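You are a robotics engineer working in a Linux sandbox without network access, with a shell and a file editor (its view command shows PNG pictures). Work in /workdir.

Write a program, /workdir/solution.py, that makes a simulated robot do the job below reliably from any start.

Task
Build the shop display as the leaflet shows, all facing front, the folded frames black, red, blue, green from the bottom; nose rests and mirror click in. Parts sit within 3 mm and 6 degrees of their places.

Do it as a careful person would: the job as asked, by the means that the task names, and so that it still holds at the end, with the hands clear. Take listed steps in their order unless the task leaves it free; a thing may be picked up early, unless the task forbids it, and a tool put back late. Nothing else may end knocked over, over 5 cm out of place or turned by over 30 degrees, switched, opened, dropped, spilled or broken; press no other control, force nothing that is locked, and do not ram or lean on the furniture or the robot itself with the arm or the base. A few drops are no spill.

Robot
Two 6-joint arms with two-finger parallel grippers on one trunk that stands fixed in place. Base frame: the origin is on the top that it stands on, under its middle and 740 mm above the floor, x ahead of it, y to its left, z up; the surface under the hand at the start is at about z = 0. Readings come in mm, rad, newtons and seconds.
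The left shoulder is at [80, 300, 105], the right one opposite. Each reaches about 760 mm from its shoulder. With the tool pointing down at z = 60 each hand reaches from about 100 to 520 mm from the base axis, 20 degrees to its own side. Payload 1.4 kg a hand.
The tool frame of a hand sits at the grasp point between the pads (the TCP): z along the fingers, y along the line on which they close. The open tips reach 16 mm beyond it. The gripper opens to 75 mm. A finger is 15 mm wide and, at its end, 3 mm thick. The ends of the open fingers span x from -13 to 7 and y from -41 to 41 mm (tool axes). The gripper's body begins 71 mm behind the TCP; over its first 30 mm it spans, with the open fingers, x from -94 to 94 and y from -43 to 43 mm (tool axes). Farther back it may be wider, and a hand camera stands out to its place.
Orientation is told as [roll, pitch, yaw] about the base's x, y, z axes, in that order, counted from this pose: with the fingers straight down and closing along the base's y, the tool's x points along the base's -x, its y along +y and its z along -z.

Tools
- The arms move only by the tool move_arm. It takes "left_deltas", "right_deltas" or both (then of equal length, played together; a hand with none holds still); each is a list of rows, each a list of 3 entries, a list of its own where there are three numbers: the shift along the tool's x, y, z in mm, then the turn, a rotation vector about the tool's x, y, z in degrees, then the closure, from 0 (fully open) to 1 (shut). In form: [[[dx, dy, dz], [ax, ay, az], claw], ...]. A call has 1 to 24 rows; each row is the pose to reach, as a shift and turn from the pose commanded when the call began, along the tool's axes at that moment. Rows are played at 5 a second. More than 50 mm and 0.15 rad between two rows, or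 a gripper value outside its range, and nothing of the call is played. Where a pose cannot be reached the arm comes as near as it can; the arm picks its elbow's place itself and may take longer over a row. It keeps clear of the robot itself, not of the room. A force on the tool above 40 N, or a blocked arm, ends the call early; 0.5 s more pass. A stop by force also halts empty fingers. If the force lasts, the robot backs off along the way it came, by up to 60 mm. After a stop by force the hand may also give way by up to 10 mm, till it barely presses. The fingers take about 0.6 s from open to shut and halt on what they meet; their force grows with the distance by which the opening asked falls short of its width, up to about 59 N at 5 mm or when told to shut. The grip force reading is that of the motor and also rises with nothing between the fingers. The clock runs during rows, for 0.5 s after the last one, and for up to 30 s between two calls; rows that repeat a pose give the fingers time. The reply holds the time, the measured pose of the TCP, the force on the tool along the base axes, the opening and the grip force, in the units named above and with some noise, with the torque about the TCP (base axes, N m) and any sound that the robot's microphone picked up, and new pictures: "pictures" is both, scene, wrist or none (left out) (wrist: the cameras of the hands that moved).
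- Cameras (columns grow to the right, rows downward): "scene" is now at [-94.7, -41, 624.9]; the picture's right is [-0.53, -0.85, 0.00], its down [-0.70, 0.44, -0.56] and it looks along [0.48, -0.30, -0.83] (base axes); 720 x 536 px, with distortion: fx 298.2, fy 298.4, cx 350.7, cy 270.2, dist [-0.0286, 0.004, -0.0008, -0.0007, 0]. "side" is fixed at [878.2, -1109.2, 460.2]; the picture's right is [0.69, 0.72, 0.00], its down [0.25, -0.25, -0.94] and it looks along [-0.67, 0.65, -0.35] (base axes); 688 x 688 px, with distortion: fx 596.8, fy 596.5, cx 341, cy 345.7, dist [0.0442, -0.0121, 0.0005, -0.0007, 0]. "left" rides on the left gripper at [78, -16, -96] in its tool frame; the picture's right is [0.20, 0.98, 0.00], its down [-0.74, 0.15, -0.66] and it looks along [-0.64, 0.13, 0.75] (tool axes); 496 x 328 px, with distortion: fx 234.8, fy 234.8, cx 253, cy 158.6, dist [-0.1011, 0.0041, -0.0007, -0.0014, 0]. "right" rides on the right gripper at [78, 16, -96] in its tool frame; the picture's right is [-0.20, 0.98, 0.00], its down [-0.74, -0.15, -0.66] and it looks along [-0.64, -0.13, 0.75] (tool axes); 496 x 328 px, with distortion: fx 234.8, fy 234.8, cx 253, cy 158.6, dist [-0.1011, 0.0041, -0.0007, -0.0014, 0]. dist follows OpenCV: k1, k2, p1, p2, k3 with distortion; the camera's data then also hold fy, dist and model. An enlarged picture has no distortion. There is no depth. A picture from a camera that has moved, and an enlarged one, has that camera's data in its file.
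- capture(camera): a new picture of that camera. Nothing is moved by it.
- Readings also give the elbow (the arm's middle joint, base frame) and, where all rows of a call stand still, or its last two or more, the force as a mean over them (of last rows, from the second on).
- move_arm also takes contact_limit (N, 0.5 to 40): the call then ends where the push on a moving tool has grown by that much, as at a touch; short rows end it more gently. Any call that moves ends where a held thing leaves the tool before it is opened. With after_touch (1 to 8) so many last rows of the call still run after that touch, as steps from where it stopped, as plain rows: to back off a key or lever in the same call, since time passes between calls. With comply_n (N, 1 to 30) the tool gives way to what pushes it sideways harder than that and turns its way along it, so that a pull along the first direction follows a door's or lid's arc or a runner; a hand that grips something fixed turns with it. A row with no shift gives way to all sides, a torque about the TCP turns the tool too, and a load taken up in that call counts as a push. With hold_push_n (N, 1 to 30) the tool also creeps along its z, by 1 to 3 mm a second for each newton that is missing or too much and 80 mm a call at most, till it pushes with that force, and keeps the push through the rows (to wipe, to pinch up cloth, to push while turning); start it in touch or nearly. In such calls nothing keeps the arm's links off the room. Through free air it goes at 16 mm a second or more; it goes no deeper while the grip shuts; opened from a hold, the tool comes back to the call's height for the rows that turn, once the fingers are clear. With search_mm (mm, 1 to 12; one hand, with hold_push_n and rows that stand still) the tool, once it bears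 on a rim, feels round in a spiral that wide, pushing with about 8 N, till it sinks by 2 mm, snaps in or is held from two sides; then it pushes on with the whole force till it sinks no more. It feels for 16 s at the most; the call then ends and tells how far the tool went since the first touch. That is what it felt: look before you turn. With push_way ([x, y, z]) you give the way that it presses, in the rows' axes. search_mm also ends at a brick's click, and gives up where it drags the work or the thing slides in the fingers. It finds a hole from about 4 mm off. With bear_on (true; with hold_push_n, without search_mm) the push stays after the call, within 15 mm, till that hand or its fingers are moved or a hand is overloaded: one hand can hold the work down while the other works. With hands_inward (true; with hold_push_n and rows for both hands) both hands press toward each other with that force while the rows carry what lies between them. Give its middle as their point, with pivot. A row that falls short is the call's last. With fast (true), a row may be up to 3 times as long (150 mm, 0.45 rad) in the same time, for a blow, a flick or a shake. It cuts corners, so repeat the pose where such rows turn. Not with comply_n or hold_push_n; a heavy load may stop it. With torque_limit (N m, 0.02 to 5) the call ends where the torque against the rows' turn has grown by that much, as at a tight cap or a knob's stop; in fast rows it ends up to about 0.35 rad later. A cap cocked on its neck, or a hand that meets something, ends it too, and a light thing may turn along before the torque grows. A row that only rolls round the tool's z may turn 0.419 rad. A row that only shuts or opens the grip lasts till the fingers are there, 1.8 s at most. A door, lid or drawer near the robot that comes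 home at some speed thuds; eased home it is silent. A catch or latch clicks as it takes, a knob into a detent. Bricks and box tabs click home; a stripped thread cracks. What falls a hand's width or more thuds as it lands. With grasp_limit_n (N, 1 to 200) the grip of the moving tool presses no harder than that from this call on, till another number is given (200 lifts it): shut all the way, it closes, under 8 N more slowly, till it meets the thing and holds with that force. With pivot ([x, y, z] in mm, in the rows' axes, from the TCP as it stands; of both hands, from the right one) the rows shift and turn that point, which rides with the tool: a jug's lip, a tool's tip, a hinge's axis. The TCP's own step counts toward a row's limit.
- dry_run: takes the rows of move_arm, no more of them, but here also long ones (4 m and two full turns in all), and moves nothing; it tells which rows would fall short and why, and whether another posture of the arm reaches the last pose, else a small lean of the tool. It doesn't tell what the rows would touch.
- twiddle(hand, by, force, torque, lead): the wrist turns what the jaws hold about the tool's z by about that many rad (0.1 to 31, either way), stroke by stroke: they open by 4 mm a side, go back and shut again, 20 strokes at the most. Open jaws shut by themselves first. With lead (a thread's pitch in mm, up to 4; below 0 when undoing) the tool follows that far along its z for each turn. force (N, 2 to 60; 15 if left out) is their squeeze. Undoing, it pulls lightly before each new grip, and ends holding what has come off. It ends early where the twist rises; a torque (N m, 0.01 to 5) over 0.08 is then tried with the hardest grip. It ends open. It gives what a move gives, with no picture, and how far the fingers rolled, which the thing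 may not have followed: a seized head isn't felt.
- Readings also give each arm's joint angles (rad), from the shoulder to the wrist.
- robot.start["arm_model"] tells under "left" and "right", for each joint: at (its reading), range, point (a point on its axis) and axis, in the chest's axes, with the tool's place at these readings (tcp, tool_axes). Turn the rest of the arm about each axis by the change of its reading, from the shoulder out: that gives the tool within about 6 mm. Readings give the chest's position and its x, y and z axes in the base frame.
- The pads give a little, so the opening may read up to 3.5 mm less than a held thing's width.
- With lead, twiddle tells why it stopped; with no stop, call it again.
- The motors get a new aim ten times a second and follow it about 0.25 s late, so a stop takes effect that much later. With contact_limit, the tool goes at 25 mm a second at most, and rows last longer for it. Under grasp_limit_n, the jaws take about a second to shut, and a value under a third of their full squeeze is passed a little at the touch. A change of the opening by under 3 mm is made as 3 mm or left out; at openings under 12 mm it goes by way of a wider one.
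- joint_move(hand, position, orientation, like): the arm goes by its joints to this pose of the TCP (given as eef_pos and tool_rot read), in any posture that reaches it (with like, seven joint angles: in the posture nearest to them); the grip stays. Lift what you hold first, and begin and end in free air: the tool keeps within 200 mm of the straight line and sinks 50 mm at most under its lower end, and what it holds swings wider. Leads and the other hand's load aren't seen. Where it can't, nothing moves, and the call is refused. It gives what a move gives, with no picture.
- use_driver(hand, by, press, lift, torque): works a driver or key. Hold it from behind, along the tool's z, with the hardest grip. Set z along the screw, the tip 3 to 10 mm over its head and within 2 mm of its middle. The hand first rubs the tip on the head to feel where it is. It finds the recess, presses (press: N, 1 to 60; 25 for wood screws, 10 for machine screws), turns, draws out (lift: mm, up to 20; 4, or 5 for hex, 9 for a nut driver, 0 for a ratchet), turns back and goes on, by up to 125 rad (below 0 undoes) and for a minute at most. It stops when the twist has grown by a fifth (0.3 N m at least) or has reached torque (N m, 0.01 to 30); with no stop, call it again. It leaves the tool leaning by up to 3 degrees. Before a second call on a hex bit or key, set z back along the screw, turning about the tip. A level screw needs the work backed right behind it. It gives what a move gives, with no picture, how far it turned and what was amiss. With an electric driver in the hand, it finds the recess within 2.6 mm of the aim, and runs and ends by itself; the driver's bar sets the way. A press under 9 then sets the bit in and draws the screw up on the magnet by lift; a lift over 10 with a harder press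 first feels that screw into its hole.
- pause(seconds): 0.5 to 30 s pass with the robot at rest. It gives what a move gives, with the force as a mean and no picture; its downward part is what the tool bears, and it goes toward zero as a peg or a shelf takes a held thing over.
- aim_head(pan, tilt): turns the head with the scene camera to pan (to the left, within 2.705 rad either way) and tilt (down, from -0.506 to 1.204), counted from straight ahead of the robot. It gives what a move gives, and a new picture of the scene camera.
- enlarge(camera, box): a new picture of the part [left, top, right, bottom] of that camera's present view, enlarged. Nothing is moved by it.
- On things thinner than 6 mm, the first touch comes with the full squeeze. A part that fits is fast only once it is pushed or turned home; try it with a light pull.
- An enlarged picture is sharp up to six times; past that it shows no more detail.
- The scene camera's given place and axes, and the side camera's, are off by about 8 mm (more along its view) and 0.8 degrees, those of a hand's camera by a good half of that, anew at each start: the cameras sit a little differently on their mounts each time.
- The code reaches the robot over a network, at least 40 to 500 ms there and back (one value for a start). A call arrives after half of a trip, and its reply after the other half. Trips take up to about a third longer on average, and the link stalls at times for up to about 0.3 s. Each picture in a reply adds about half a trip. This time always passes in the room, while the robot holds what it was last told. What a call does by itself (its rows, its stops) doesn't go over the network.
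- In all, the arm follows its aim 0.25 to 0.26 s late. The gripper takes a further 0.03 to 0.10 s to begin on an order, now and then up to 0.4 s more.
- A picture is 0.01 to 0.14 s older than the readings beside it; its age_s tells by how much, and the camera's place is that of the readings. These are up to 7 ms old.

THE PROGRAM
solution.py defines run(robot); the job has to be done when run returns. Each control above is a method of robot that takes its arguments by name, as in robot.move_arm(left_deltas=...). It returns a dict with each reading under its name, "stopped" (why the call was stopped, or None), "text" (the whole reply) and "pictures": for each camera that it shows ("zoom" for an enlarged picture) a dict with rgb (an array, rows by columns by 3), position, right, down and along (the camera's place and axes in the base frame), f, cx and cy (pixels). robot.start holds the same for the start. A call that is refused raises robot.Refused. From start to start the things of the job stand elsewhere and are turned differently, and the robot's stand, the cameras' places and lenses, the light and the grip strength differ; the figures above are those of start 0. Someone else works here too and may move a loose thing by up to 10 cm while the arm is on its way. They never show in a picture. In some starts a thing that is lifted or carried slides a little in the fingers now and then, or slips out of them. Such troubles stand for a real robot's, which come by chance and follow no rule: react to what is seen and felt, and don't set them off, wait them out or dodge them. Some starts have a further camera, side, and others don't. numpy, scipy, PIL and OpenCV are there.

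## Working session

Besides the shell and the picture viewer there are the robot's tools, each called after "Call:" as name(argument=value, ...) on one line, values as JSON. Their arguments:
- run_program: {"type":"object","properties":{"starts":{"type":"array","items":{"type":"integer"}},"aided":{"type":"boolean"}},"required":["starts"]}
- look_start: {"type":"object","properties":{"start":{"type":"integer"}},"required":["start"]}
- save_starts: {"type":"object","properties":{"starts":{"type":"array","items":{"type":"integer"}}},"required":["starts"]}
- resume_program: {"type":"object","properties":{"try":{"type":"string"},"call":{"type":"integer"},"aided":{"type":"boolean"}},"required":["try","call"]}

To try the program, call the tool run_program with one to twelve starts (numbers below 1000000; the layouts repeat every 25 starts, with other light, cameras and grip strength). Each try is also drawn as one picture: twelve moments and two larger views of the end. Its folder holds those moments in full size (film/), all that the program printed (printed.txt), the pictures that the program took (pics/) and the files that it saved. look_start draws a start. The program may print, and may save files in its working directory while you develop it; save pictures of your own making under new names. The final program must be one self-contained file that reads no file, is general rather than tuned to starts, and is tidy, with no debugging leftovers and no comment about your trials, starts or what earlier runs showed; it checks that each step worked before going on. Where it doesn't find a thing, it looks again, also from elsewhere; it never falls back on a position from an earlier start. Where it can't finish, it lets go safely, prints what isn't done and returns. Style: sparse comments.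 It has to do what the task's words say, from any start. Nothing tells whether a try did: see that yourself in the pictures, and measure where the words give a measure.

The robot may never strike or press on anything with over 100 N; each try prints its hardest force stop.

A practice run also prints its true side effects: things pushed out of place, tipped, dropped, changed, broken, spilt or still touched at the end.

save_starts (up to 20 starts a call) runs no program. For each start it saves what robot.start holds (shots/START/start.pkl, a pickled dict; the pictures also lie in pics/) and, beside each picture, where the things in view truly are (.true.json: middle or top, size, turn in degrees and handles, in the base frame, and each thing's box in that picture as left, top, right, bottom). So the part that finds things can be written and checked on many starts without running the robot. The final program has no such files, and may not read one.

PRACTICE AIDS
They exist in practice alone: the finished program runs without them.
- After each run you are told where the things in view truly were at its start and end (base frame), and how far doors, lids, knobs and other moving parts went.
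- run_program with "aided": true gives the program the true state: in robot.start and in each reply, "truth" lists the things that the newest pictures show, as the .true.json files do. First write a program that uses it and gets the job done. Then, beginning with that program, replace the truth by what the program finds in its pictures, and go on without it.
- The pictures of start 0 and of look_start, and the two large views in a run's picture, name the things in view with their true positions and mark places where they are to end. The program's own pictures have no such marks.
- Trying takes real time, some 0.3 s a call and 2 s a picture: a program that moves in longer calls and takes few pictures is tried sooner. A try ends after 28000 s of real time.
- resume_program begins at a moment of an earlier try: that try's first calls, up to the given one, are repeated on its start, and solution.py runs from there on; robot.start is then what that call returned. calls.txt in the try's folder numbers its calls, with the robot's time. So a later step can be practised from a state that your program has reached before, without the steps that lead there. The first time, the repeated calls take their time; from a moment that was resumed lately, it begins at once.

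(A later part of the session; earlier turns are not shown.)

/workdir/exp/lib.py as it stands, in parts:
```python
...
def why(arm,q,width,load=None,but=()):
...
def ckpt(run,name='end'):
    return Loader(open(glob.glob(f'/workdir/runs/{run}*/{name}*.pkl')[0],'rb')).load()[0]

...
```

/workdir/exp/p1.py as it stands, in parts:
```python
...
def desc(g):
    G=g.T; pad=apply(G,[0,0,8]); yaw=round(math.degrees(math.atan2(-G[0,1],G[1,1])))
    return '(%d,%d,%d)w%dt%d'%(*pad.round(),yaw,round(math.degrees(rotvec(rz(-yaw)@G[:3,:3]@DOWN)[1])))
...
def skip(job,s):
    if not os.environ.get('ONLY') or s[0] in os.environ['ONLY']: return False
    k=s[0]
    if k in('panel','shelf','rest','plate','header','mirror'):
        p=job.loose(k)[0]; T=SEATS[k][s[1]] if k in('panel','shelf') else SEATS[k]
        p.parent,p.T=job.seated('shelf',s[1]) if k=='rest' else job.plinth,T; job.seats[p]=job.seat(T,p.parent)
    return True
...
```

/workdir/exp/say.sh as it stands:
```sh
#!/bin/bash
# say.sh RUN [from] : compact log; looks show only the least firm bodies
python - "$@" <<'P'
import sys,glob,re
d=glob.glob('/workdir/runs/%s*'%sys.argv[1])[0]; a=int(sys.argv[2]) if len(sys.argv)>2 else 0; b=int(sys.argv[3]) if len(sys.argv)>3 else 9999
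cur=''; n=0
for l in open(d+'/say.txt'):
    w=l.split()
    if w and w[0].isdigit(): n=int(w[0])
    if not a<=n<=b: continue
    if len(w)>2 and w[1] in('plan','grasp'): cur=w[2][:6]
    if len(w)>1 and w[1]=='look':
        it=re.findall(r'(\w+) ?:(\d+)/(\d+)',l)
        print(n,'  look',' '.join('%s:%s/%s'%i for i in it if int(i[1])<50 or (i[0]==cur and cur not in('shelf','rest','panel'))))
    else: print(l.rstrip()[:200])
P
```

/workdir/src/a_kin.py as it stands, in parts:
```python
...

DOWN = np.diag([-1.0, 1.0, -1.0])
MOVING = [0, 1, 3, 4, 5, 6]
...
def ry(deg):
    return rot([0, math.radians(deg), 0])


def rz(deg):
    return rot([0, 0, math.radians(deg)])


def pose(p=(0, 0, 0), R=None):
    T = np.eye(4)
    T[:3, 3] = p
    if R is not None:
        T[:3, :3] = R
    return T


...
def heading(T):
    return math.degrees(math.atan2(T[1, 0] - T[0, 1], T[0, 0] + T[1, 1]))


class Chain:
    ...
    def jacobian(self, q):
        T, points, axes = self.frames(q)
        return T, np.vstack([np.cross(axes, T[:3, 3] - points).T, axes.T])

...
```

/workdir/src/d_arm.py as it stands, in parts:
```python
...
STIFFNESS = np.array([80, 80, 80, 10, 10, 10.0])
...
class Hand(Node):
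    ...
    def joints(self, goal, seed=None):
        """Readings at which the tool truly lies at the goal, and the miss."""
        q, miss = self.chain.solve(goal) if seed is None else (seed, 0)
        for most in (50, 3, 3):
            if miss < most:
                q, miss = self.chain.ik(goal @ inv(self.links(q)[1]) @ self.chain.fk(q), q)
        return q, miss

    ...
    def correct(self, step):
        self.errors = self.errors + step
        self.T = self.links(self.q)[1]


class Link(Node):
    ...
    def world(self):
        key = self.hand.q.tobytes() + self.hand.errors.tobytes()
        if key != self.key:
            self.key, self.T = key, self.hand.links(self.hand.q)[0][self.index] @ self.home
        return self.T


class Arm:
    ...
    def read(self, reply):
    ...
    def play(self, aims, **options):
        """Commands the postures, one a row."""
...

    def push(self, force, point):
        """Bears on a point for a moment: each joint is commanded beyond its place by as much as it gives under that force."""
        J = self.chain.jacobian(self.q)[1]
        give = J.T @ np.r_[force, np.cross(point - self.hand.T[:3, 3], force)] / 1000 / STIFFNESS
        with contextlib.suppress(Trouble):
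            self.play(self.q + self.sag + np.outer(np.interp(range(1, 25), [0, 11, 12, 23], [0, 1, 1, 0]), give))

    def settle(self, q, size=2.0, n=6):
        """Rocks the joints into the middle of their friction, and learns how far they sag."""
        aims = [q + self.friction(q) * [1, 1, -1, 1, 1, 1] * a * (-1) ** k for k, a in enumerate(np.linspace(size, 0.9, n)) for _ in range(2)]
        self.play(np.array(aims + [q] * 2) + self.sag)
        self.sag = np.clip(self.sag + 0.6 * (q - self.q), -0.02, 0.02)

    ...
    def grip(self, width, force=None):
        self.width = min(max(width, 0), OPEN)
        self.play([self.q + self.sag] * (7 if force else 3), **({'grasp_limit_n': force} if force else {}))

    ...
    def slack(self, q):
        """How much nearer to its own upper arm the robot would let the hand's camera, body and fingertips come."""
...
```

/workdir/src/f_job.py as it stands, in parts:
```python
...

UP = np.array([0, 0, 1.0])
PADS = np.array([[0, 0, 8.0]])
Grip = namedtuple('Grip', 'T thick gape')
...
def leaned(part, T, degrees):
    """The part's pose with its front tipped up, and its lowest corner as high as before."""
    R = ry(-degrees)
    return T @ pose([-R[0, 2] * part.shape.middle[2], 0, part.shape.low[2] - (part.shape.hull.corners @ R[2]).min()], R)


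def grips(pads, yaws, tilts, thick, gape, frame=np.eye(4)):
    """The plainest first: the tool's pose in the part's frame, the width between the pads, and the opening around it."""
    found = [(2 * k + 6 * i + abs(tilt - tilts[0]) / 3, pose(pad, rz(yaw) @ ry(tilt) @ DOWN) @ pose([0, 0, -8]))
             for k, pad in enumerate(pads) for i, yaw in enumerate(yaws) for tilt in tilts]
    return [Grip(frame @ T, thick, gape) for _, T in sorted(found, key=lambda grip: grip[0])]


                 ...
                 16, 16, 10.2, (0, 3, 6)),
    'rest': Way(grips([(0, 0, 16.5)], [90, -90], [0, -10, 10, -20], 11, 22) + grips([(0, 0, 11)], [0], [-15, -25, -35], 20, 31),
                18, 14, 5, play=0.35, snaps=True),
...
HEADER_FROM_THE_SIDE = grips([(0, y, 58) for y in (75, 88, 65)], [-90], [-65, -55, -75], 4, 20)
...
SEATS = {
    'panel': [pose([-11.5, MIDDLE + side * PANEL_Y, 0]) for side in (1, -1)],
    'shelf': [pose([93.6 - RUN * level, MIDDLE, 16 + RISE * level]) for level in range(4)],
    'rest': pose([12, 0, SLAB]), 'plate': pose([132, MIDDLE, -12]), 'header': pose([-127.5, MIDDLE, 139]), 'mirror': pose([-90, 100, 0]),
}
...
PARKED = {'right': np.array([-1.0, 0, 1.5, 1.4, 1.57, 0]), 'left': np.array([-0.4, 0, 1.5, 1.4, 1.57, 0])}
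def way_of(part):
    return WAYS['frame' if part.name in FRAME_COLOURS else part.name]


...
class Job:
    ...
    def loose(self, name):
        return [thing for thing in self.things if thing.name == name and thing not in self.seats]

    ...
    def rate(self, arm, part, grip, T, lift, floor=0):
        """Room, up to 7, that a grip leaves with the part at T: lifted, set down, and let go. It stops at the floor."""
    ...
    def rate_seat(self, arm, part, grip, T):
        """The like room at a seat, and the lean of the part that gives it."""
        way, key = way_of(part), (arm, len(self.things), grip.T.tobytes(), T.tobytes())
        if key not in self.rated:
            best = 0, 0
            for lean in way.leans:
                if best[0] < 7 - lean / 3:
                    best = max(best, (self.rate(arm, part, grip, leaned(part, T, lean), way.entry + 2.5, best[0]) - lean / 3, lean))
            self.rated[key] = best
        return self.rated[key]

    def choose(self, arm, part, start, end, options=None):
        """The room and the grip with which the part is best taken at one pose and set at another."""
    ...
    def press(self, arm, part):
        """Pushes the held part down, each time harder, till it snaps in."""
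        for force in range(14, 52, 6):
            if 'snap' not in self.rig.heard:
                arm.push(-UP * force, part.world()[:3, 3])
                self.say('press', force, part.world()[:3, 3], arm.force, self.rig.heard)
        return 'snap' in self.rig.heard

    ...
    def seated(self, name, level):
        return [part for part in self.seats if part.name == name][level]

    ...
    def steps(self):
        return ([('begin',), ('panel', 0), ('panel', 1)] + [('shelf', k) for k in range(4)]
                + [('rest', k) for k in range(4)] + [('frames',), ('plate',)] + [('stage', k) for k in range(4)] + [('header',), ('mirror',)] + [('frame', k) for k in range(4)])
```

```bash
cd /workdir && python - <<'P'
s=open('src/f_job.py').read()
s=s.replace("grips([(0, 0, 11)], [0], [-15, -25, -35], 20, 31)","grips([(-1.5, 0, 11)], [0], [-15, -10, -20, -25, -35], 20, 31)")
s=s.replace("""                    best = max(best, (self.rate(arm, part, grip, leaned(part, T, lean), way.entry + 2.5, best[0]) - lean / 3, lean))
""","""                    best = max(best, (self.rate(arm, part, grip, leaned(part, T, lean), way.entry + 2.5, best[0]) - lean / 3, lean))
            if way.snaps and best[0]:
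                best = min(best[0], arm.strength(arm.hand.joints(T @ grip.T)[0], T[:3, 3]) / 6), 0
""")
open('src/f_job.py','w').write(s)
s=open('src/d_arm.py').read()
a=s.index("    def push(self"); b=s.index("    def settle(self")
s=s[:a]+'''    def give(self, q, point):
        """How far each joint yields for every newton that the arm bears down on a point."""
        T, J = self.chain.jacobian(q)
        return J.T @ np.r_[-UP, np.cross(UP, point - T[:3, 3])] / 1000 / STIFFNESS

    def strength(self, q, point):
        """The hardest push that can be commanded before the robot would take the hand to be too near its own arm."""
        give = self.give(q, point)
        return next((force for force in range(0, 44, 2) if self.slack(q + give * (force + 2)) < -1), 44)

    def push(self, force, point):
        """Bears down on a point for a moment."""
        profile = np.interp(range(1, 25), [0, 11, 12, 23], [0, min(force, self.strength(self.q, point))] * np.array([0, 1, 1, 0]))
        with contextlib.suppress(Trouble):
            self.play(self.q + self.sag + np.outer(profile, self.give(self.q, point)))

'''.replace("[0, min(force, self.strength(self.q, point))] * np.array([0, 1, 1, 0]))","[0, 1, 1, 0]) * min(force, self.strength(self.q, point))")+s[b:]
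open('src/d_arm.py','w').write(s)
s=open('src/f_job.py').read()
s=s.replace("arm.push(-UP * force, part.world()[:3, 3])","arm.push(force, part.world()[:3, 3])").replace("range(14, 52, 6)","range(14, 46, 6)")
s=s.replace("UP = np.array([0, 0, 1.0])\n","")
open('src/f_job.py','w').write(s)
s=open('src/a_kin.py').read()
s=s.replace("DOWN = np.diag","UP = np.array([0, 0, 1.0])\nDOWN = np.diag")
open('src/a_kin.py','w').write(s)
P
cat > exp/p14.py <<'P'
from p1 import *
os.environ['ONLY']='none'
def seatbest(job,a,part,T,opts=None):
    return max((job.rate_seat(a,part,g,T)[0],desc(g)) for g in opts or way_of(part).grips)
for x in map(int,sys.argv[1:]):
  for y in (-313,-329,-345):
    for yaw in (-6,-2,2,6):
        job=world(0); job.plinth.parent.T=pose([x,y,0],rz(yaw)); R,L=job.right,job.left
        for a in (R,L): a.hand.q=PARKED[a.side]; a.hand.correct(0)
        out=[]; P=job.plinth.world()
        for s in job.steps():
            if s==('shelf',3): out.append('shelf %.1f'%job.choose(R,job.loose('shelf')[0],pose([265,-55,0]),P@SEATS['shelf'][3])[0])
            if s==('rest',3): p=job.loose('rest')[0]; out.append('rest %.1f'%job.choose(R,p,p.world(),job.seated('shelf',3).world()@SEATS['rest'])[0])
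            if s==('plate',): p=job.loose('plate')[0]; out.append('plate %.1f'%job.choose(R,p,p.world(),P@SEATS['plate'])[0])
            if s==('header',): p=job.loose('header')[0]; out.append('header %.1f'%seatbest(job,L,p,P@SEATS['header'],HEADER_FROM_THE_SIDE)[0])
            if s==('mirror',): p=job.loose('mirror')[0]; out.append('mirror %.1f'%job.choose(L,p,p.world(),P@SEATS['mirror'])[0])
            if s[0] in('panel','shelf','rest','plate','header','mirror'): skip(job,s)
        p=job.loose('green')[0]; T=job.seated('rest',3).world()
        m,g=job.choose(R,p,pose([230,-110,0],rz(90)),T)
        print(x,y,yaw,*out,'green %.1f'%m,desc(g) if g else '','seat',seatbest(job,R,p,T),flush=True)
P
cd exp; (python p14.py 295 318 > ../tmp/a.txt &) ; python p14.py 306 > ../tmp/b.txt;  python p14.py 280 >> ../tmp/b.txt; sleep 5; cat ../tmp/a.txt ../tmp/b.txt | sed 's/np.float64//g' | cut -c1-150
```

```text
295 -313 -6 shelf 5.5 rest 3.0 plate 7.0 header 7.0 mirror 7.0 green 1.5 (-6,-58,35)w-90t-15 seat (1.4510503799125902, '(-6,-58,35)w-90t-15')
295 -313 -2 shelf 6.7 rest 2.7 plate 7.0 header 7.0 mirror 7.0 green 2.9 (-6,-48,35)w-90t-15 seat (2.9899151612414734, '(-6,-58,35)w-90t-5')
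295 -313 2 shelf 7.0 rest 3.0 plate 7.0 header 7.0 mirror 7.0 green 7.0 (-6,-58,35)w-90t-25 seat (7.0, '(-6,-58,35)w-90t-25')
295 -313 6 shelf 7.0 rest 4.0 plate 7.0 header 7.0 mirror 7.0 green 7.0 (-6,-48,35)w-90t-25 seat (7.0, '(-6,-58,35)w-90t-45')
295 -329 -6 shelf 6.8 rest 2.4 plate 7.0 header 7.0 mirror 7.0 green 2.9 (-6,-48,35)w-90t-15 seat (3.125501338000202, '(-6,-58,35)w-90t-5')
295 -329 -2 shelf 7.0 rest 3.0 plate 7.0 header 7.0 mirror 7.0 green 7.0 (-6,-58,35)w-90t-25 seat (7.0, '(-6,-58,35)w-90t-25')
295 -329 2 shelf 7.0 rest 4.0 plate 7.0 header 7.0 mirror 7.0 green 7.0 (-6,-48,35)w-90t-25 seat (7.0, '(-6,-58,35)w-90t-45')
295 -329 6 shelf 7.0 rest 5.7 plate 7.0 header 7.0 mirror 7.0 green 7.0 (-6,-48,35)w-90t-15 seat (7.0, '(-6,-58,35)w-90t-45')
295 -345 -6 shelf 7.0 rest 3.0 plate 7.0 header 7.0 mirror 7.0 green 7.0 (-6,-58,35)w-90t-25 seat (7.0, '(-6,-58,35)w-90t-25')
295 -345 -2 shelf 7.0 rest 4.0 plate 7.0 header 7.0 mirror 7.0 green 7.0 (-6,-48,35)w-90t-25 seat (7.0, '(-6,-58,35)w-90t-45')
295 -345 2 shelf 7.0 rest 5.7 plate 7.0 header 7.0 mirror 7.0 green 7.0 (-6,-48,35)w-90t-15 seat (7.0, '(-6,-58,35)w-90t-45')
295 -345 6 shelf 7.0 rest 6.2 plate 4.6 header 7.0 mirror 7.0 green 7.0 (-6,-48,35)w-90t-15 seat (7.0, '(-6,-58,35)w-90t-45')
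318 -313 -6 shelf 7.0 rest 4.3 plate 7.0 header 7.0 mirror 7.0 green 3.2 (-6,-48,35)w-90t-5 seat ((3.348510882052331), '(-6,-58,35)w-90t-5')
318 -313 -2 shelf 7.0 rest 4.0 plate 7.0 header 7.0 mirror 7.0 green 4.5 (-6,-58,35)w-90t-25 seat (4.459316389812623, '(-6,-58,35)w-90t-25')
318 -313 2 shelf 7.0 rest 4.3 plate 7.0 header 7.0 mirror 7.0 green 6.8 (-6,-48,35)w-90t-25 seat (7.0, '(-6,-58,35)w-90t-35')
318 -313 6 shelf 7.0 rest 5.0 plate 7.0 header 7.0 mirror 7.0 green 7.0 (-6,-48,35)w-90t-15 seat (7.0, '(-6,-58,35)w-90t-45')
318 -329 -6 shelf 7.0 rest 4.0 plate 7.0 header 7.0 mirror 7.0 green 3.9 (-6,-58,35)w-90t-25 seat (3.935518730555504, '(-6,-58,35)w-90t-25')
318 -329 -2 shelf 7.0 rest 4.3 plate 7.0 header 7.0 mirror 7.0 green 7.0 (-6,-58,35)w-90t-25 seat (7.0, '(-6,-58,35)w-90t-35')
318 -329 2 shelf 7.0 rest 5.0 plate 7.0 header 7.0 mirror 7.0 green 7.0 (-6,-48,35)w-90t-15 seat (7.0, '(-6,-58,35)w-90t-45')
318 -329 6 shelf 7.0 rest 6.2 plate 7.0 header 7.0 mirror 7.0 green 7.0 (-6,-48,35)w-90t-15 seat (7.0, '(-6,-58,35)w-90t-45')
318 -345 -6 shelf 7.0 rest 4.3 plate 7.0 header 7.0 mirror 7.0 green 7.0 (-6,-58,35)w-90t-25 seat (7.0, '(-6,-58,35)w-90t-35')
318 -345 -2 shelf 7.0 rest 5.0 plate 7.0 header 7.0 mirror 7.0 green 7.0 (-6,-48,35)w-90t-15 seat (7.0, '(-6,-58,35)w-90t-45')
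318 -345 2 shelf 7.0 rest 6.2 plate 7.0 header 7.0 mirror 7.0 green 7.0 (-6,-48,35)w-90t-15 seat (7.0, '(-6,-58,35)w-90t-45')
318 -345 6 shelf 7.0 rest 6.2 plate 7.0 header 7.0 mirror 7.0 green 7.0 (-6,-48,35)w-90t-15 seat (7.0, '(-6,-58,35)w-90t-45')
306 -313 -6 shelf 6.0 rest 3.7 plate 7.0 header 7.0 mirror 7.0 green 2.5 (-6,-58,35)w-90t-15 seat (2.6506672525153743, '(-6,-58,35)w-90t-5')
306 -313 -2 shelf 7.0 rest 3.3 plate 7.0 header 7.0 mirror 7.0 green 3.6 (-6,-58,35)w-90t-25 seat (3.558668463575316, '(-6,-58,35)w-90t-25')
306 -313 2 shelf 7.0 rest 3.7 plate 7.0 header 7.0 mirror 7.0 green 7.0 (-6,-58,35)w-90t-25 seat (7.0, '(-6,-58,35)w-90t-35')
306 -313 6 shelf 7.0 rest 4.7 plate 7.0 header 7.0 mirror 7.0 green 7.0 (-6,-48,35)w-90t-15 seat (7.0, '(-6,-58,35)w-90t-45')
306 -329 -6 shelf 7.0 rest 3.3 plate 7.0 header 7.0 mirror 7.0 green 3.3 (-6,-58,35)w-90t-25 seat ((3.3485109424326325), '(-6,-58,35)w-90t-5')
306 -329 -2 shelf 7.0 rest 3.7 plate 7.0 header 7.0 mirror 7.0 green 7.0 (-6,-58,35)w-90t-25 seat (7.0, '(-6,-58,35)w-90t-35')
306 -329 2 shelf 7.0 rest 4.7 plate 7.0 header 7.0 mirror 7.0 green 7.0 (-6,-48,35)w-90t-15 seat (7.0, '(-6,-58,35)w-90t-45')
306 -329 6 shelf 7.0 rest 6.2 plate 7.0 header 7.0 mirror 7.0 green 7.0 (-6,-48,35)w-90t-15 seat (7.0, '(-6,-58,35)w-90t-45')
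306 -345 -6 shelf 7.0 rest 3.7 plate 7.0 header 7.0 mirror 7.0 green 7.0 (-6,-58,35)w-90t-25 seat (7.0, '(-6,-58,35)w-90t-25')
306 -345 -2 shelf 7.0 rest 4.7 plate 7.0 header 7.0 mirror 7.0 green 7.0 (-6,-48,35)w-90t-15 seat (7.0, '(-6,-58,35)w-90t-45')
306 -345 2 shelf 7.0 rest 6.0 plate 7.0 header 7.0 mirror 7.0 green 7.0 (-6,-48,35)w-90t-15 seat (7.0, '(-6,-58,35)w-90t-45')
306 -345 6 shelf 7.0 rest 6.2 plate 7.0 header 7.0 mirror 7.0 green 7.0 (-6,-48,35)w-90t-15 seat (7.0, '(-6,-58,35)w-90t-45')
280 -313 -6 shelf 5.0 rest 0.5 plate 7.0 header 7.0 mirror 7.0 green 0.5  seat (0, '(-6,58,35)w-90t-5')
280 -313 -2 shelf 5.0 rest 0.5 plate 7.0 header 7.0 mirror 7.0 green 2.9 (-6,-58,35)w-90t-15 seat ((2.961445410481862), '(-6,-58,35)w-90t-25')
280 -313 2 shelf 6.0 rest 0.5 plate 7.0 header 7.0 mirror 7.0 green 6.7 (-6,-58,35)w-90t-25 seat (6.7335167818223125, '(-6,-58,35)w-90t-25')
280 -313 6 shelf 6.7 rest 0.5 plate 7.0 header 7.0 mirror 7.0 green 7.0 (-6,-48,35)w-90t-25 seat (7.0, '(-6,-58,35)w-90t-35')
280 -329 -6 shelf 5.0 rest 0.5 plate 7.0 header 7.0 mirror 7.0 green 2.9 (-6,-58,35)w-90t-15 seat ((2.96144540977122), '(-6,-58,35)w-90t-25')
280 -329 -2 shelf 6.8 rest 1.3 plate 7.0 header 7.0 mirror 7.0 green 7.0 (-6,-58,35)w-90t-25 seat (7.0, '(-6,-58,35)w-90t-25')
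280 -329 2 shelf 7.0 rest 2.7 plate 7.0 header 7.0 mirror 7.0 green 7.0 (-6,-48,35)w-90t-25 seat (7.0, '(-6,-58,35)w-90t-35')
280 -329 6 shelf 6.7 rest 4.5 plate 4.8 header 7.0 mirror 7.0 green 7.0 (-6,-48,35)w-90t-15 seat (7.0, '(-6,-58,35)w-90t-45')
280 -345 -6 shelf 6.8 rest 2.4 plate 7.0 header 7.0 mirror 7.0 green 7.0 (-6,-58,35)w-90t-25 seat (7.0, '(-6,-58,35)w-90t-25')
280 -345 -2 shelf 7.0 rest 3.7 plate 7.0 header 7.0 mirror 7.0 green 7.0 (-6,-48,35)w-90t-25 seat (7.0, '(-6,-58,35)w-90t-35')
280 -345 2 shelf 7.0 rest 5.0 plate 5.6 header 7.0 mirror 7.0 green 7.0 (-6,-48,35)w-90t-15 seat (7.0, '(-6,-58,35)w-90t-45')
280 -345 6 shelf 7.0 rest 5.3 plate 0.5 header 7.0 mirror 7.0 green 7.0 (-6,-48,35)w-90t-15 seat (7.0, '(-6,-58,35)w-90t-45')
```

```bash
cd /workdir && exp/say.sh 028_start28 | head -8; cd exp; python - <<'P'
from lib import *
job=ckpt('028_start28')
for t in job.things: print(t.name,t.world()[:3,3].round(1),'%.0f'%heading(t.world()),end='; ')
a=job.left
sh=np.mean([s.world()[:3,3] for s in job.loose('shelf')],0)
q=a.hand.joints(pose(np.r_[(sh+[0,60,0])[:2],150],rz(-95)@ry(-25)@DOWN))[0]
print(q,why(a,q,75),a.slack(q),job.right.hand.T[:3,3])
P
cd ..; exp/say.sh 028_start26 649 733
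```

```text
0   look 
0   look 
0 == 0 begin
19 Traceback (most recent call last):
  File "solution.py", line 1920, in run
    getattr(job, step[0])(*step[1:])
    ~~~~~~~~~~~~~~~~~~~~~^^^^^^^^^^^
  File "solution.py", line 1756, in begin
strip [276.9  90.4   0. ] 0; mirror [136.9  90.2  13.1] 0; rest [201.9  90.3  13.2] 0; rest [266.9  90.3  13.3] 0; rest [331.9  90.4  13.4] 0; rest [396.9  90.5  13.5] 0; plinth [ 306.5 -350.1   20. ] -3; shelf [252.1 -49.6  -0. ] 4; shelf [410.9 -83.9  -0. ] 3; shelf [325.5 -67.5   0. ] 2; shelf [168.6 -71.2  -0. ] -3; header holder [112.1 -70.    0. ] 0; header [112.1 -70.    3. ] 0; plate holder [ 113.5 -691.5    0. ] 0; plate [ 113.5 -691.5    3. ] 0; rack [ 283.1 -535.1    0. ] 0; panel [ 281.1 -507.1   16. ] 0; panel [ 281.1 -563.1   16. ] 0; [ 0.88  0.26  1.43  1.12  1.27 -0.73] m0.41(J4) wrist-link:-37.2 wrist-right hand:-33.1 wrist-link:-19.6 f1-right hand:-8.8 171.15279225517432 [338.69 -53.6  146.4 ]
649   look panel:34/28
649 seated green [0.7 -0.3 0.2 | 0.2 -0.1 0.2] 0.55
649 == 17 header
654   look 
659   look 
661 grasp header [-0.0 0.5 -0.6 | -0.3 0.9 -0.5]
662 closed 3.00
666   look header:82/220 header:77/197
666 held [-0.9 0.9 -1.1 | 0.6 1.3 -0.4]
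674   look header:83/280 header:71/14
678   look header:82/278 header:79/14
679 grasp header [-0.8 -0.0 0.1 | 0.4 -0.0 -0.1]
680 closed 3.00
691   look header:88/108
697   look header:85/89
709   look header:87/134
714   look header:93/131
723 hover 0 [0. 0.] [-3.2 0.5 -4.4 | 0.4 0.3 -0.3] [0.6  0.53 0.72]
726 dipped [  0.26   4.43 -16.64] [-1.   2.2 -0.3]
727 lowered [-1.7 0.4 2.4 | -0.1 0.0 -0.0] [ 1.3 -4.8  2.8]
733   look header:20/110
733 seated header [0.0 0.0 0.0 | 0.0 0.0 0.0] 0.21
733 == 18 mirror
733 plan mirror 7.00 [132.26  92.64  13.53]
```

```bash
cd /workdir && wc -l src/*.py && cat src/a_kin.py && cat build.sh
```

```text
  136 src/a_kin.py
  514 src/b_vision.py
  138 src/c_parts.py
  347 src/d_arm.py
  230 src/e_rig.py
  463 src/f_job.py
 1828 total
import contextlib
import itertools
import math
from collections import namedtuple

import numpy as np
import cv2
from scipy.spatial.transform import Rotation

UP = np.array([0, 0, 1.0])
DOWN = np.diag([-1.0, 1.0, -1.0])
MOVING = [0, 1, 3, 4, 5, 6]
REFERENCE = np.array([0, 0, math.pi / 2, 0, math.pi / 2, 0])


def unit(v):
    v = np.asarray(v, float)
    return v / np.linalg.norm(v)


def rot(v):
    return cv2.Rodrigues(np.asarray(v, float).reshape(3))[0]


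def rotvec(R):
    return Rotation.from_matrix(R).as_rotvec()


def rx(deg):
    return rot([math.radians(deg), 0, 0])


def ry(deg):
    return rot([0, math.radians(deg), 0])


def rz(deg):
    return rot([0, 0, math.radians(deg)])


def pose(p=(0, 0, 0), R=None):
    T = np.eye(4)
    T[:3, 3] = p
    if R is not None:
        T[:3, :3] = R
    return T


def inv(T):
    return pose(-T[:3, :3].T @ T[:3, 3], T[:3, :3].T)


def apply(T, p):
    return np.asarray(p, float) @ T[:3, :3].T + T[:3, 3]


def ortho(R):
    u, _, v = np.linalg.svd(R)
    return u @ v


def gap(A, B):
    """Shift and turn that lead from pose A to pose B, in their common frame."""
    return np.r_[B[:3, 3] - A[:3, 3], rotvec(B[:3, :3] @ A[:3, :3].T)]


def nudge(T, d):
    return pose(T[:3, 3] + d[:3], rot(d[3:]) @ T[:3, :3])


def heading(T):
    return math.degrees(math.atan2(T[1, 0] - T[0, 1], T[0, 0] + T[1, 1]))


class Chain:
    """Kinematics of one arm."""

    def __init__(self, model, chest):
        self.at = np.array(model['at'])[MOVING]
        low, high = np.array(model['range'])[MOVING].T
        self.low, self.high = np.maximum(low, [-2, -1.3, 0.55, -1, 0.65, -3]), np.minimum(high, [2, 2, 2.55, 2, 2.5, 3])
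        self.point = np.array(model['point'])[MOVING] + chest
        self.axis = np.array([unit(model['axis'][i]) for i in MOVING])
        self.tool = pose(np.array(model['tcp']) + chest, ortho(np.array(model['tool_axes']).T))

    def links(self, q):
        """How each link has moved from where it lies at the model's own readings."""
        T, links = np.eye(4), []
        for p, a, d in zip(self.point, self.axis, q - self.at):
            R = rot(a * d)
            T = T @ pose(p - R @ p, R)
            links.append(T)
        return np.array(links)

    def frames(self, q):
        links = self.links(q)
        turn = links[:, :3, :3]
        return links[5] @ self.tool, np.einsum('jab,jb->ja', turn, self.point) + links[:, :3, 3], np.einsum('jab,jb->ja', turn, self.axis)

    def fk(self, q):
        return self.frames(q)[0]

    def jacobian(self, q):
        T, points, axes = self.frames(q)
        return T, np.vstack([np.cross(axes, T[:3, 3] - points).T, axes.T])

    def ik(self, goal, q):
        """Joint angles nearest to the goal, and the miss in mm (a degree counts as one)."""
        weight = np.array([1, 1, 1, 57, 57, 57.0])
        q = np.array(q, float)
        for _ in range(30):
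            T, J = self.jacobian(q)
            e = gap(T, goal) * weight
            J = J * weight[:, None]
            step = np.linalg.solve(J.T @ J + 20 * np.eye(6), J.T @ e)
            held = ((q <= self.low) & (step < 0)) | ((q >= self.high) & (step > 0))
            if held.any():
                J[:, held] = 0
                step = np.linalg.solve(J.T @ J + 20 * np.eye(6), J.T @ e)
            size = np.abs(step).max()
            q = np.clip(q + step * min(1, 0.3 / max(size, 1e-9)), self.low, self.high)
            if size < 1e-5:
                break
        return q, float(np.linalg.norm(gap(self.fk(q), goal) * weight))

    def solve(self, goal):
        """Like ik, from an elbow-up posture that faces the goal."""
        wrist = apply(goal, [-44, 0, -170]) - self.point[0]
        turn = math.atan2(wrist[1], wrist[0]) * self.axis[0][2]
        q = np.array([turn, 0.4, 1.3, 1.0, 1.57, 0.0])
        T, _, axes = self.frames(q)
        q[5] = np.clip(rotvec(goal[:3, :3] @ T[:3, :3].T) @ axes[5], -2, 2)
        return self.ik(goal, q)

    def margin(self, q):
        return float(min((q - self.low).min(), (self.high - q).min()))
#!/bin/bash
cd /workdir
cat src/[a-z]_*.py "$@" > solution.py
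python -c "import ast;ast.parse(open('/workdir/solution.py').read())"
```

```bash
cd /workdir && cat src/d_arm.py
```

```text
# ---------------------------------------------------------------- the arms

FRICTION = np.array([8, 20, 17, 14, 11, 11]) * 1e-3
STIFFNESS = np.array([80, 80, 80, 10, 10, 10.0])
LEVERS = np.array([380, 380, 330, 200, 180, 100.0])
OPEN = 75.0
ROOM = 22.0


class Trouble(Exception):
    """A step did not work out."""


class Hand(Node):
    """The true tool frame, from the joint readings and what has been learnt of their errors.

    The errors are, six each: the arm's footing, the joints' zeros, their give under gravity,
    the gripper's mount, and a remainder that holds for the present posture only.
    """

    COV = np.diag(np.concatenate([np.diag(spread(3, 1)), np.full(6, 0.03) ** 2, np.array([0.1, 1, 1.5, 8, 15, 0.1]) ** 2 * 1e-6,
                                  np.diag(spread(0.5, 0.2)), np.diag(spread(0.5, 0.15))]))

    def __init__(self, name, shape, chain):
        super().__init__(name, shape)
        self.chain, self.q = chain, chain.at
        self.errors = np.zeros(30)
        self.errors[12:18] = np.array([0, 0.5, 1, 10, 15, 0]) * 1e-3

    def weight(self, q):
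        """Torque of gravity on each joint, in N m."""
        T, p, axes = self.chain.frames(q)
        mass = np.array([0, 1.2, 1, 0.4, 0.4, 0.7])[:, None]
        centres = np.array([p[0], (p[1] + p[2]) / 2, (p[2] + p[3]) / 2, p[4], p[5], apply(T, [-44, 0, -90])])
        moment = np.cumsum((mass * centres)[::-1], 0)[::-1] - np.cumsum(mass[::-1], 0)[::-1] * p
        return (np.cross(moment, [0, 0, -9.81e-3]) * axes).sum(1)

    def bent(self, q):
        return q + self.errors[6:12] + self.errors[12:18] * self.weight(q)

    def footing(self):
        foot = self.chain.point[0]
        return pose(foot + self.errors[:3], rot(self.errors[3:6])) @ pose(-foot)

    def links(self, q):
        """True motion of the links, and the true tool frame, at these readings."""
        links = self.footing() @ self.chain.links(self.bent(q))
        return links, moved(links[5] @ self.chain.tool, self.errors[18:24] + self.errors[24:])

    def joints(self, goal, seed=None):
        """Readings at which the tool truly lies at the goal, and the miss."""
        q, miss = self.chain.solve(goal) if seed is None else (seed, 0)
        for most in (50, 3, 3):
            if miss < most:
                q, miss = self.chain.ik(goal @ inv(self.links(q)[1]) @ self.chain.fk(q), q)
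        return q, miss

    def sensitivity(self):
        J = self.chain.jacobian(self.bent(self.q))[1]
        foot = np.eye(6)
        foot[:3, 3:] = np.cross(np.eye(3), self.T[:3, 3] - self.chain.point[0]).T
        local = np.kron(np.eye(2), self.T[:3, :3].T)
        return np.hstack([local @ foot, local @ J, local @ J * self.weight(self.q), np.eye(6), np.eye(6)])

    def correct(self, step):
        self.errors = self.errors + step
        self.T = self.links(self.q)[1]


class Link(Node):
    def __init__(self, shape, hand, index):
        super().__init__('link', shape)
        self.hand, self.index, self.key = hand, index, None
        self.home = inv(hand.chain.links(REFERENCE)[index])

    def world(self):
        key = self.hand.q.tobytes() + self.hand.errors.tobytes()
        if key != self.key:
            self.key, self.T = key, self.hand.links(self.hand.q)[0][self.index] @ self.home
        return self.T


class Arm:
    """Plans and plays the motion of one arm. Postures are given as the joint readings to be reached."""

    def __init__(self, rig, side):
        start = rig.robot.start
        self.rig, self.side, self.belief = rig, side, rig.belief
        self.chain = Chain(start['arm_model'][side], np.array(start['chest position']))
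        self.hand = Hand(side + ' hand', hand_shape(1 if side == 'right' else -1), self.chain)
        self.fingers = [Node('finger', finger_shape(s), parent=self.hand) for s in (1, -1)]
        self.links = [Link(shape, self.hand, k) for k, shape in enumerate(link_shapes(self.chain.point[0] * [1, 1, 0]))]
        self.camera = Node(side, T=inv(self.pose_read(start)) @ camera_pose(start['pictures'][side]), parent=self.hand)
        self.belief.reset(self.hand, Hand.COV)
        self.belief.reset(self.camera, spread(4.5, 0.5))
        self.aim, self.sag = None, np.zeros(6)
        self.drag = np.tile(FRICTION, (2, 1))
        self.width, self.load, self.hold = OPEN, None, None
        self.read(start)

    @property
    def q(self):
        return self.hand.q

    def pose_read(self, reply):
        turn = Rotation.from_euler('xyz', reply[self.side + '_tool_rot']).as_matrix()
        return pose(reply[self.side + '_eef_pos'], turn @ DOWN)

    def read(self, reply):
        q = np.array(reply[self.side + '_joint angles'])[MOVING]
        T, J = self.chain.jacobian(q)
        weight = np.repeat([1 / 0.12, 1 / 8e-4], 3)
        J = J * weight[:, None]
        q = q + np.linalg.solve(J.T @ J + np.eye(6) / 6e-4 ** 2, J.T @ (gap(T, self.pose_read(reply)) * weight))
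        keep = np.r_[np.ones(24), np.full(6, math.exp(-np.abs(q - self.q).max() / 0.4))]
        self.belief.fade(self.hand, keep, Hand.COV)
        self.hand.q = q
        self.hand.correct((keep - 1) * self.hand.errors)
        self.opening, self.force = reply[self.side + '_opening'], np.array(reply[self.side + '_wrist_force'])
        for finger, s in zip(self.fingers, (1, -1)):
            finger.T = pose([0, s * self.opening / 2, 0])

    def bodies(self):
        return self.links + [self.hand] + self.fingers

    def outline(self, q, width, load=None):
        """Shapes and poses of the moving links, the hand and its load (shape, pose in the hand) in a posture."""
        links, T = self.hand.links(q)
        parts = [(link.shape, links[link.index] @ link.home) for link in self.links[1:]] + [(self.hand.shape, T)]
        parts += [(finger.shape, T @ pose([0, s * width / 2, 0])) for finger, s in zip(self.fingers, (1, -1))]
        return parts + ([(load[0], T @ load[1])] if load else [])

    # ------------------------------------------------------------ playing rows

    def sync(self):
        """Makes the commanded posture known, at the start and after a stop."""
        aim = np.clip(self.q + self.sag, self.chain.low + 0.005, self.chain.high - 0.005)
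        T = self.chain.fk(aim)
        self.rig.call('joint_move', hand=self.side, position=T[:3, 3].tolist(), like=np.insert(aim, 2, 0).tolist(),
                      orientation=Rotation.from_matrix(T[:3, :3] @ DOWN).as_euler('xyz').tolist())
        self.aim = aim

    def play(self, aims, **options):
        """Commands the postures, one a row."""
        if self.aim is None:
            self.sync()
        rows, last = [], self.aim
        for aim in np.clip(aims, self.chain.low + 0.002, self.chain.high - 0.002):
            step = gap(self.chain.fk(last), self.chain.fk(aim))
            n = int(max(np.linalg.norm(step[:3]) / 46, np.linalg.norm(step[3:]) / 0.14, np.abs(aim - last).max() / 0.2)) + 1
            rows += list(np.linspace(last, aim, n + 1)[1:])
            last = aim
        for part in np.array_split(rows, -(-len(rows) // 24)):
            steps = [step_of(self.chain.fk(self.aim), self.chain.fk(aim)) for aim in part]
            deltas = [[d[:3].tolist(), np.degrees(d[3:]).tolist(), 1 - self.width / OPEN] for d in steps]
            reply = self.rig.call('move_arm', **{self.side + '_deltas': deltas}, **options)
            self.aim = None if reply['stopped'] else part[-1]
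            if reply['stopped']:
                raise Trouble(f"the {self.side} arm was stopped: {reply['stopped']}")
        if min(map(self.slack, rows)) < 2:
            self.aim = None

    def friction(self, q):
        """How far each joint's command must run ahead of it; the shoulder's grows with its load."""
        return FRICTION + np.eye(6)[1] * 1.25e-3 * (abs(self.hand.weight(q)[1]) - 9)

    def lead(self, sign):
        """The like, as last felt here, for joints that turn with these signs."""
        return sign * np.where(sign > 0, *self.drag)

    def follow(self, path):
        """Runs through the postures, each joint commanded ahead by its friction, and ends at ease."""
        lead = np.tanh(np.diff(path, axis=0, prepend=[self.q]) / 4e-4) * [self.friction(q) for q in path]
        self.play(np.vstack([path + lead, path[-1] + lead[-1], path[-1]]) + self.sag)
        self.drag = np.tile(self.friction(self.q), (2, 1))
        if (np.abs(path[-1] - self.q) > self.drag[0] + 0.02).any():
            self.aim = None

    def slide(self, goal, step=3):
        """Goes along a line to the goal; joints that hardly have to turn stay where friction holds them."""
        path = self.straight(goal, step)
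        sign = np.sign(path[-1] - self.q) * (np.abs(path[-1] - self.q) > 3e-3)
        self.play(np.where(sign, path + [path[-1]] * 2, self.q) + self.lead(sign) + self.sag)

    def trim(self, goal, way, points, tolerance, dipping=False):
        """Draws a few joints back and brings them up again, till the tool's points lie as they would at the goal.

        Before a dip, it matters little where the shoulder stands.
        """
        for attempt in range(9):
            J = self.chain.jacobian(self.hand.bent(self.q))[1]
            moves = np.array([np.c_[np.eye(3), np.cross(np.eye(3), p).T] for p in points @ goal[:3, :3].T])
            middle = moves.mean(0)
            weights = np.vstack([middle, *((moves - middle) * [[1], [1], [0.4]] / len(moves) ** 0.5), 14 * np.eye(3, 6, 3)])
            if dipping:
                along = unit(weights @ J[:, 1])
                weights -= 0.87 * np.outer(along, along @ weights)
            miss, A = weights @ gap(self.hand.T, goal), weights @ J
            if np.linalg.norm(miss) < tolerance * (1 + 0.08 * attempt):
                break
            plans = []
            for chosen in itertools.product((0, 1), repeat=6):
                if 0 < sum(chosen) < 4:
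                    B = A * chosen
                    step = np.linalg.solve(B.T @ B + 100 * np.eye(6), B.T @ miss)
                    plans.append((np.sum((miss - B @ step) ** 2) + np.sum((1e-3 * B) ** 2), step, np.array(chosen)))
            _, step, chosen = min(plans, key=lambda plan: plan[0])
            inward = way @ middle @ J / np.linalg.norm(middle @ J, axis=0)
            sign, q = np.sign(np.where(np.abs(inward) > 0.3, inward, step)) * chosen, self.q + step
            back, ahead = q - sign * 5e-3 + 1.3 * self.lead(-sign), q + self.lead(sign)
            self.play(np.array([back] * 3 + [ahead - sign * 4e-3] + [ahead] * 4) + self.sag)
            self.drag += 0.4 * np.clip(sign * (q - self.q), -0.01, 0.01) * [sign > 0, sign < 0]

    def dip(self, angle):
        """Lowers or lifts the arm by its shoulder alone, which strays least; it pushes a few newtons at the most."""
        sign = np.eye(6)[1] * np.sign(angle)
        goal, extra = self.q + sign * abs(angle), 0
        for _ in range(3):
            ramp = np.linspace(0, 1, 4)[[0, 1, 2, 3, 3, 3], None]
            self.play(self.q + sign * ((goal - self.q) @ sign * ramp + extra) + self.lead(sign) + self.sag)
            if (goal - self.q) @ sign < 3e-3:
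                break
            extra += 5e-3

    def give(self, q, point):
        """How far each joint yields for every newton that the arm bears down on a point."""
        T, J = self.chain.jacobian(q)
        return J.T @ np.r_[-UP, np.cross(UP, point - T[:3, 3])] / 1000 / STIFFNESS

    def strength(self, q, point):
        """The hardest push that can be commanded before the robot would take the hand to be too near its own arm."""
        give = self.give(q, point)
        return next((force for force in range(0, 44, 2) if self.slack(q + give * (force + 2)) < -1), 44)

    def push(self, force, point):
        """Bears down on a point for a moment."""
        profile = np.interp(range(1, 25), [0, 11, 12, 23], [0, 1, 1, 0]) * min(force, self.strength(self.q, point))
        with contextlib.suppress(Trouble):
            self.play(self.q + self.sag + np.outer(profile, self.give(self.q, point)))

    def settle(self, q, size=2.0, n=6):
        """Rocks the joints into the middle of their friction, and learns how far they sag."""
        aims = [q + self.friction(q) * [1, 1, -1, 1, 1, 1] * a * (-1) ** k for k, a in enumerate(np.linspace(size, 0.9, n)) for _ in range(2)]
        self.play(np.array(aims + [q] * 2) + self.sag)
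        self.sag = np.clip(self.sag + 0.6 * (q - self.q), -0.02, 0.02)

    def straight(self, goal, step):
        """Postures along the straight line to a pose."""
        d, q, path = gap(self.hand.T, goal), self.q, []
        n = int(max(np.linalg.norm(d[:3]), 200 * np.linalg.norm(d[3:])) / step) + 1
        for k in range(1, n + 1):
            q, miss = self.hand.joints(nudge(self.hand.T, d * k / n), q)
            if miss > 6:
                raise Trouble(f'the {self.side} arm cannot follow a line')
            path.append(q)
        return path

    def grip(self, width, force=None):
        self.width = min(max(width, 0), OPEN)
        self.play([self.q + self.sag] * (7 if force else 3), **({'grasp_limit_n': force} if force else {}))

    # ------------------------------------------------------------ planning

    def reached(self, poses):
        """Posture for the first of the poses that the joints reach with ease, else for the last."""
        for T in poses:
            q, miss = self.hand.joints(T)
            if miss < 0.5 and self.chain.margin(q) > 0.03 and self.slack(q) > 8:
                break
        return q

    def slack(self, q):
        """How much nearer to its own upper arm the robot would let the hand's camera, body and fingertips come."""
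        links = self.chain.links(q)
        T = inv(links[1] @ self.links[1].home) @ links[5] @ self.chain.tool
        p = apply(T, [self.camera.T[:3, 3] + [10, 0, -14], [0, 0, -72], [0, 0, 10]])
        p -= np.r_[self.chain.point[0][:2], 0] + [20, 0, 105]
        p[:, 2] -= np.clip(p[:, 2], 0, 264)
        return (np.linalg.norm(p, axis=1) - [58, 78, 80]).min()

    def room(self, q, obstacles):
        load = self.load and (self.load.shape, self.load.T)
        outline = self.outline(q, max(self.opening, self.width), load)
        return min(1.6 * distance(outline[:2], obstacles, ROOM + 3), distance(outline[2:], obstacles, ROOM + 18), 2 * self.slack(q))

    def route(self, goal, obstacles, room):
        """Corners of a way to the goal with that much room, but for its ends: two trees grown till they meet."""
        def span(a, b):
            return np.linalg.norm((a - b) * LEVERS, axis=-1)

        def reach(a, b):
            """The farthest posture toward b that is come to freely."""
            done, length = 0, span(a, b)
            while done < length:
                q = a + (b - a) * done / length
                spare = self.room(q, obstacles) - min([room] + [there - 0.7 + 0.06 * span(q, end) for end, there in ends])
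                if spare < 0:
                    return a + (b - a) * max(done - 20, 0) / length
                done += 7 + spare
            return b

        ends = [(q, self.room(q, obstacles)) for q in (self.q, goal)]
        if ends[1][1] < 0:
            raise Trouble(f'no room for the {self.side} arm where it is to go')
        trees, rng = [[[q]] for q in (self.q, goal)], np.random.default_rng(0)
        low, high = self.chain.low + 0.03, self.chain.high - 0.03
        for k in range(260):
            home, away = trees[k % 2], trees[1 - k % 2]
            q = root = home[0][0]
            if 0 < k < 13:
                T = self.chain.fk(root)
                back, up, ahead = ((0, 40, 0), (50, 0, 0), (0, 90, 0), (40, 40, 60), (0, 160, 0), (60, 0, 130))[(k - 1) // 2]
                q = np.clip(self.chain.ik(nudge(T, np.r_[[ahead, 0, up] - back * T[:3, 2], 0, 0, 0]), root)[0], low, high)
            elif k:
                q = root + (away[0][0] - root) * rng.uniform(0, 1) ** 2
                q = np.clip(q + rng.uniform(0.2, 1.3) * rng.normal([0, -0.2, 0, 0.15, 0, 0], [0.25, 0.3, 0.35, 0.3, 0.2, 0.2]), low, high)
            branch = min(home, key=lambda branch: span(branch[-1], q))
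            q = reach(branch[-1], q)
            if k and span(q, branch[-1]) < 5:
                continue
            home.append(branch + [q])
            other = min(away, key=lambda branch: span(branch[-1], q))
            if reach(other[-1], q) is q:
                corners = (home[-1] + other[::-1])[::-1 if k % 2 else 1]
                way = [0]
                while way[-1] < len(corners) - 1:
                    later = range(len(corners) - 1, way[-1] + 1, -1)
                    way.append(next((j for j in later if reach(corners[way[-1]], corners[j]) is corners[j]), way[-1] + 1))
                return [corners[j] for j in way]
        if room < 9:
            raise Trouble(f'no clear way for the {self.side} arm')
        return self.route(goal, obstacles, 0.6 * room)

    def travel(self, goal):
        """Goes to a posture, slowly where there is little room and at the corners."""
        obstacles = self.rig.obstacles(self)
        corners, path = self.route(goal, obstacles, ROOM), []
        for a, b in zip(corners, corners[1:]):
            length, done = np.linalg.norm((b - a) * LEVERS), 0
            while done < length:
                room = self.room(a + (b - a) * done / length, obstacles)
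                done += min(6 + 1.2 * max(room, 0), 14 + 0.8 * done, 6 + 0.55 * (length - done))
                path.append(a + (b - a) * min(done / length, 1))
        if path:
            self.follow(path)
```

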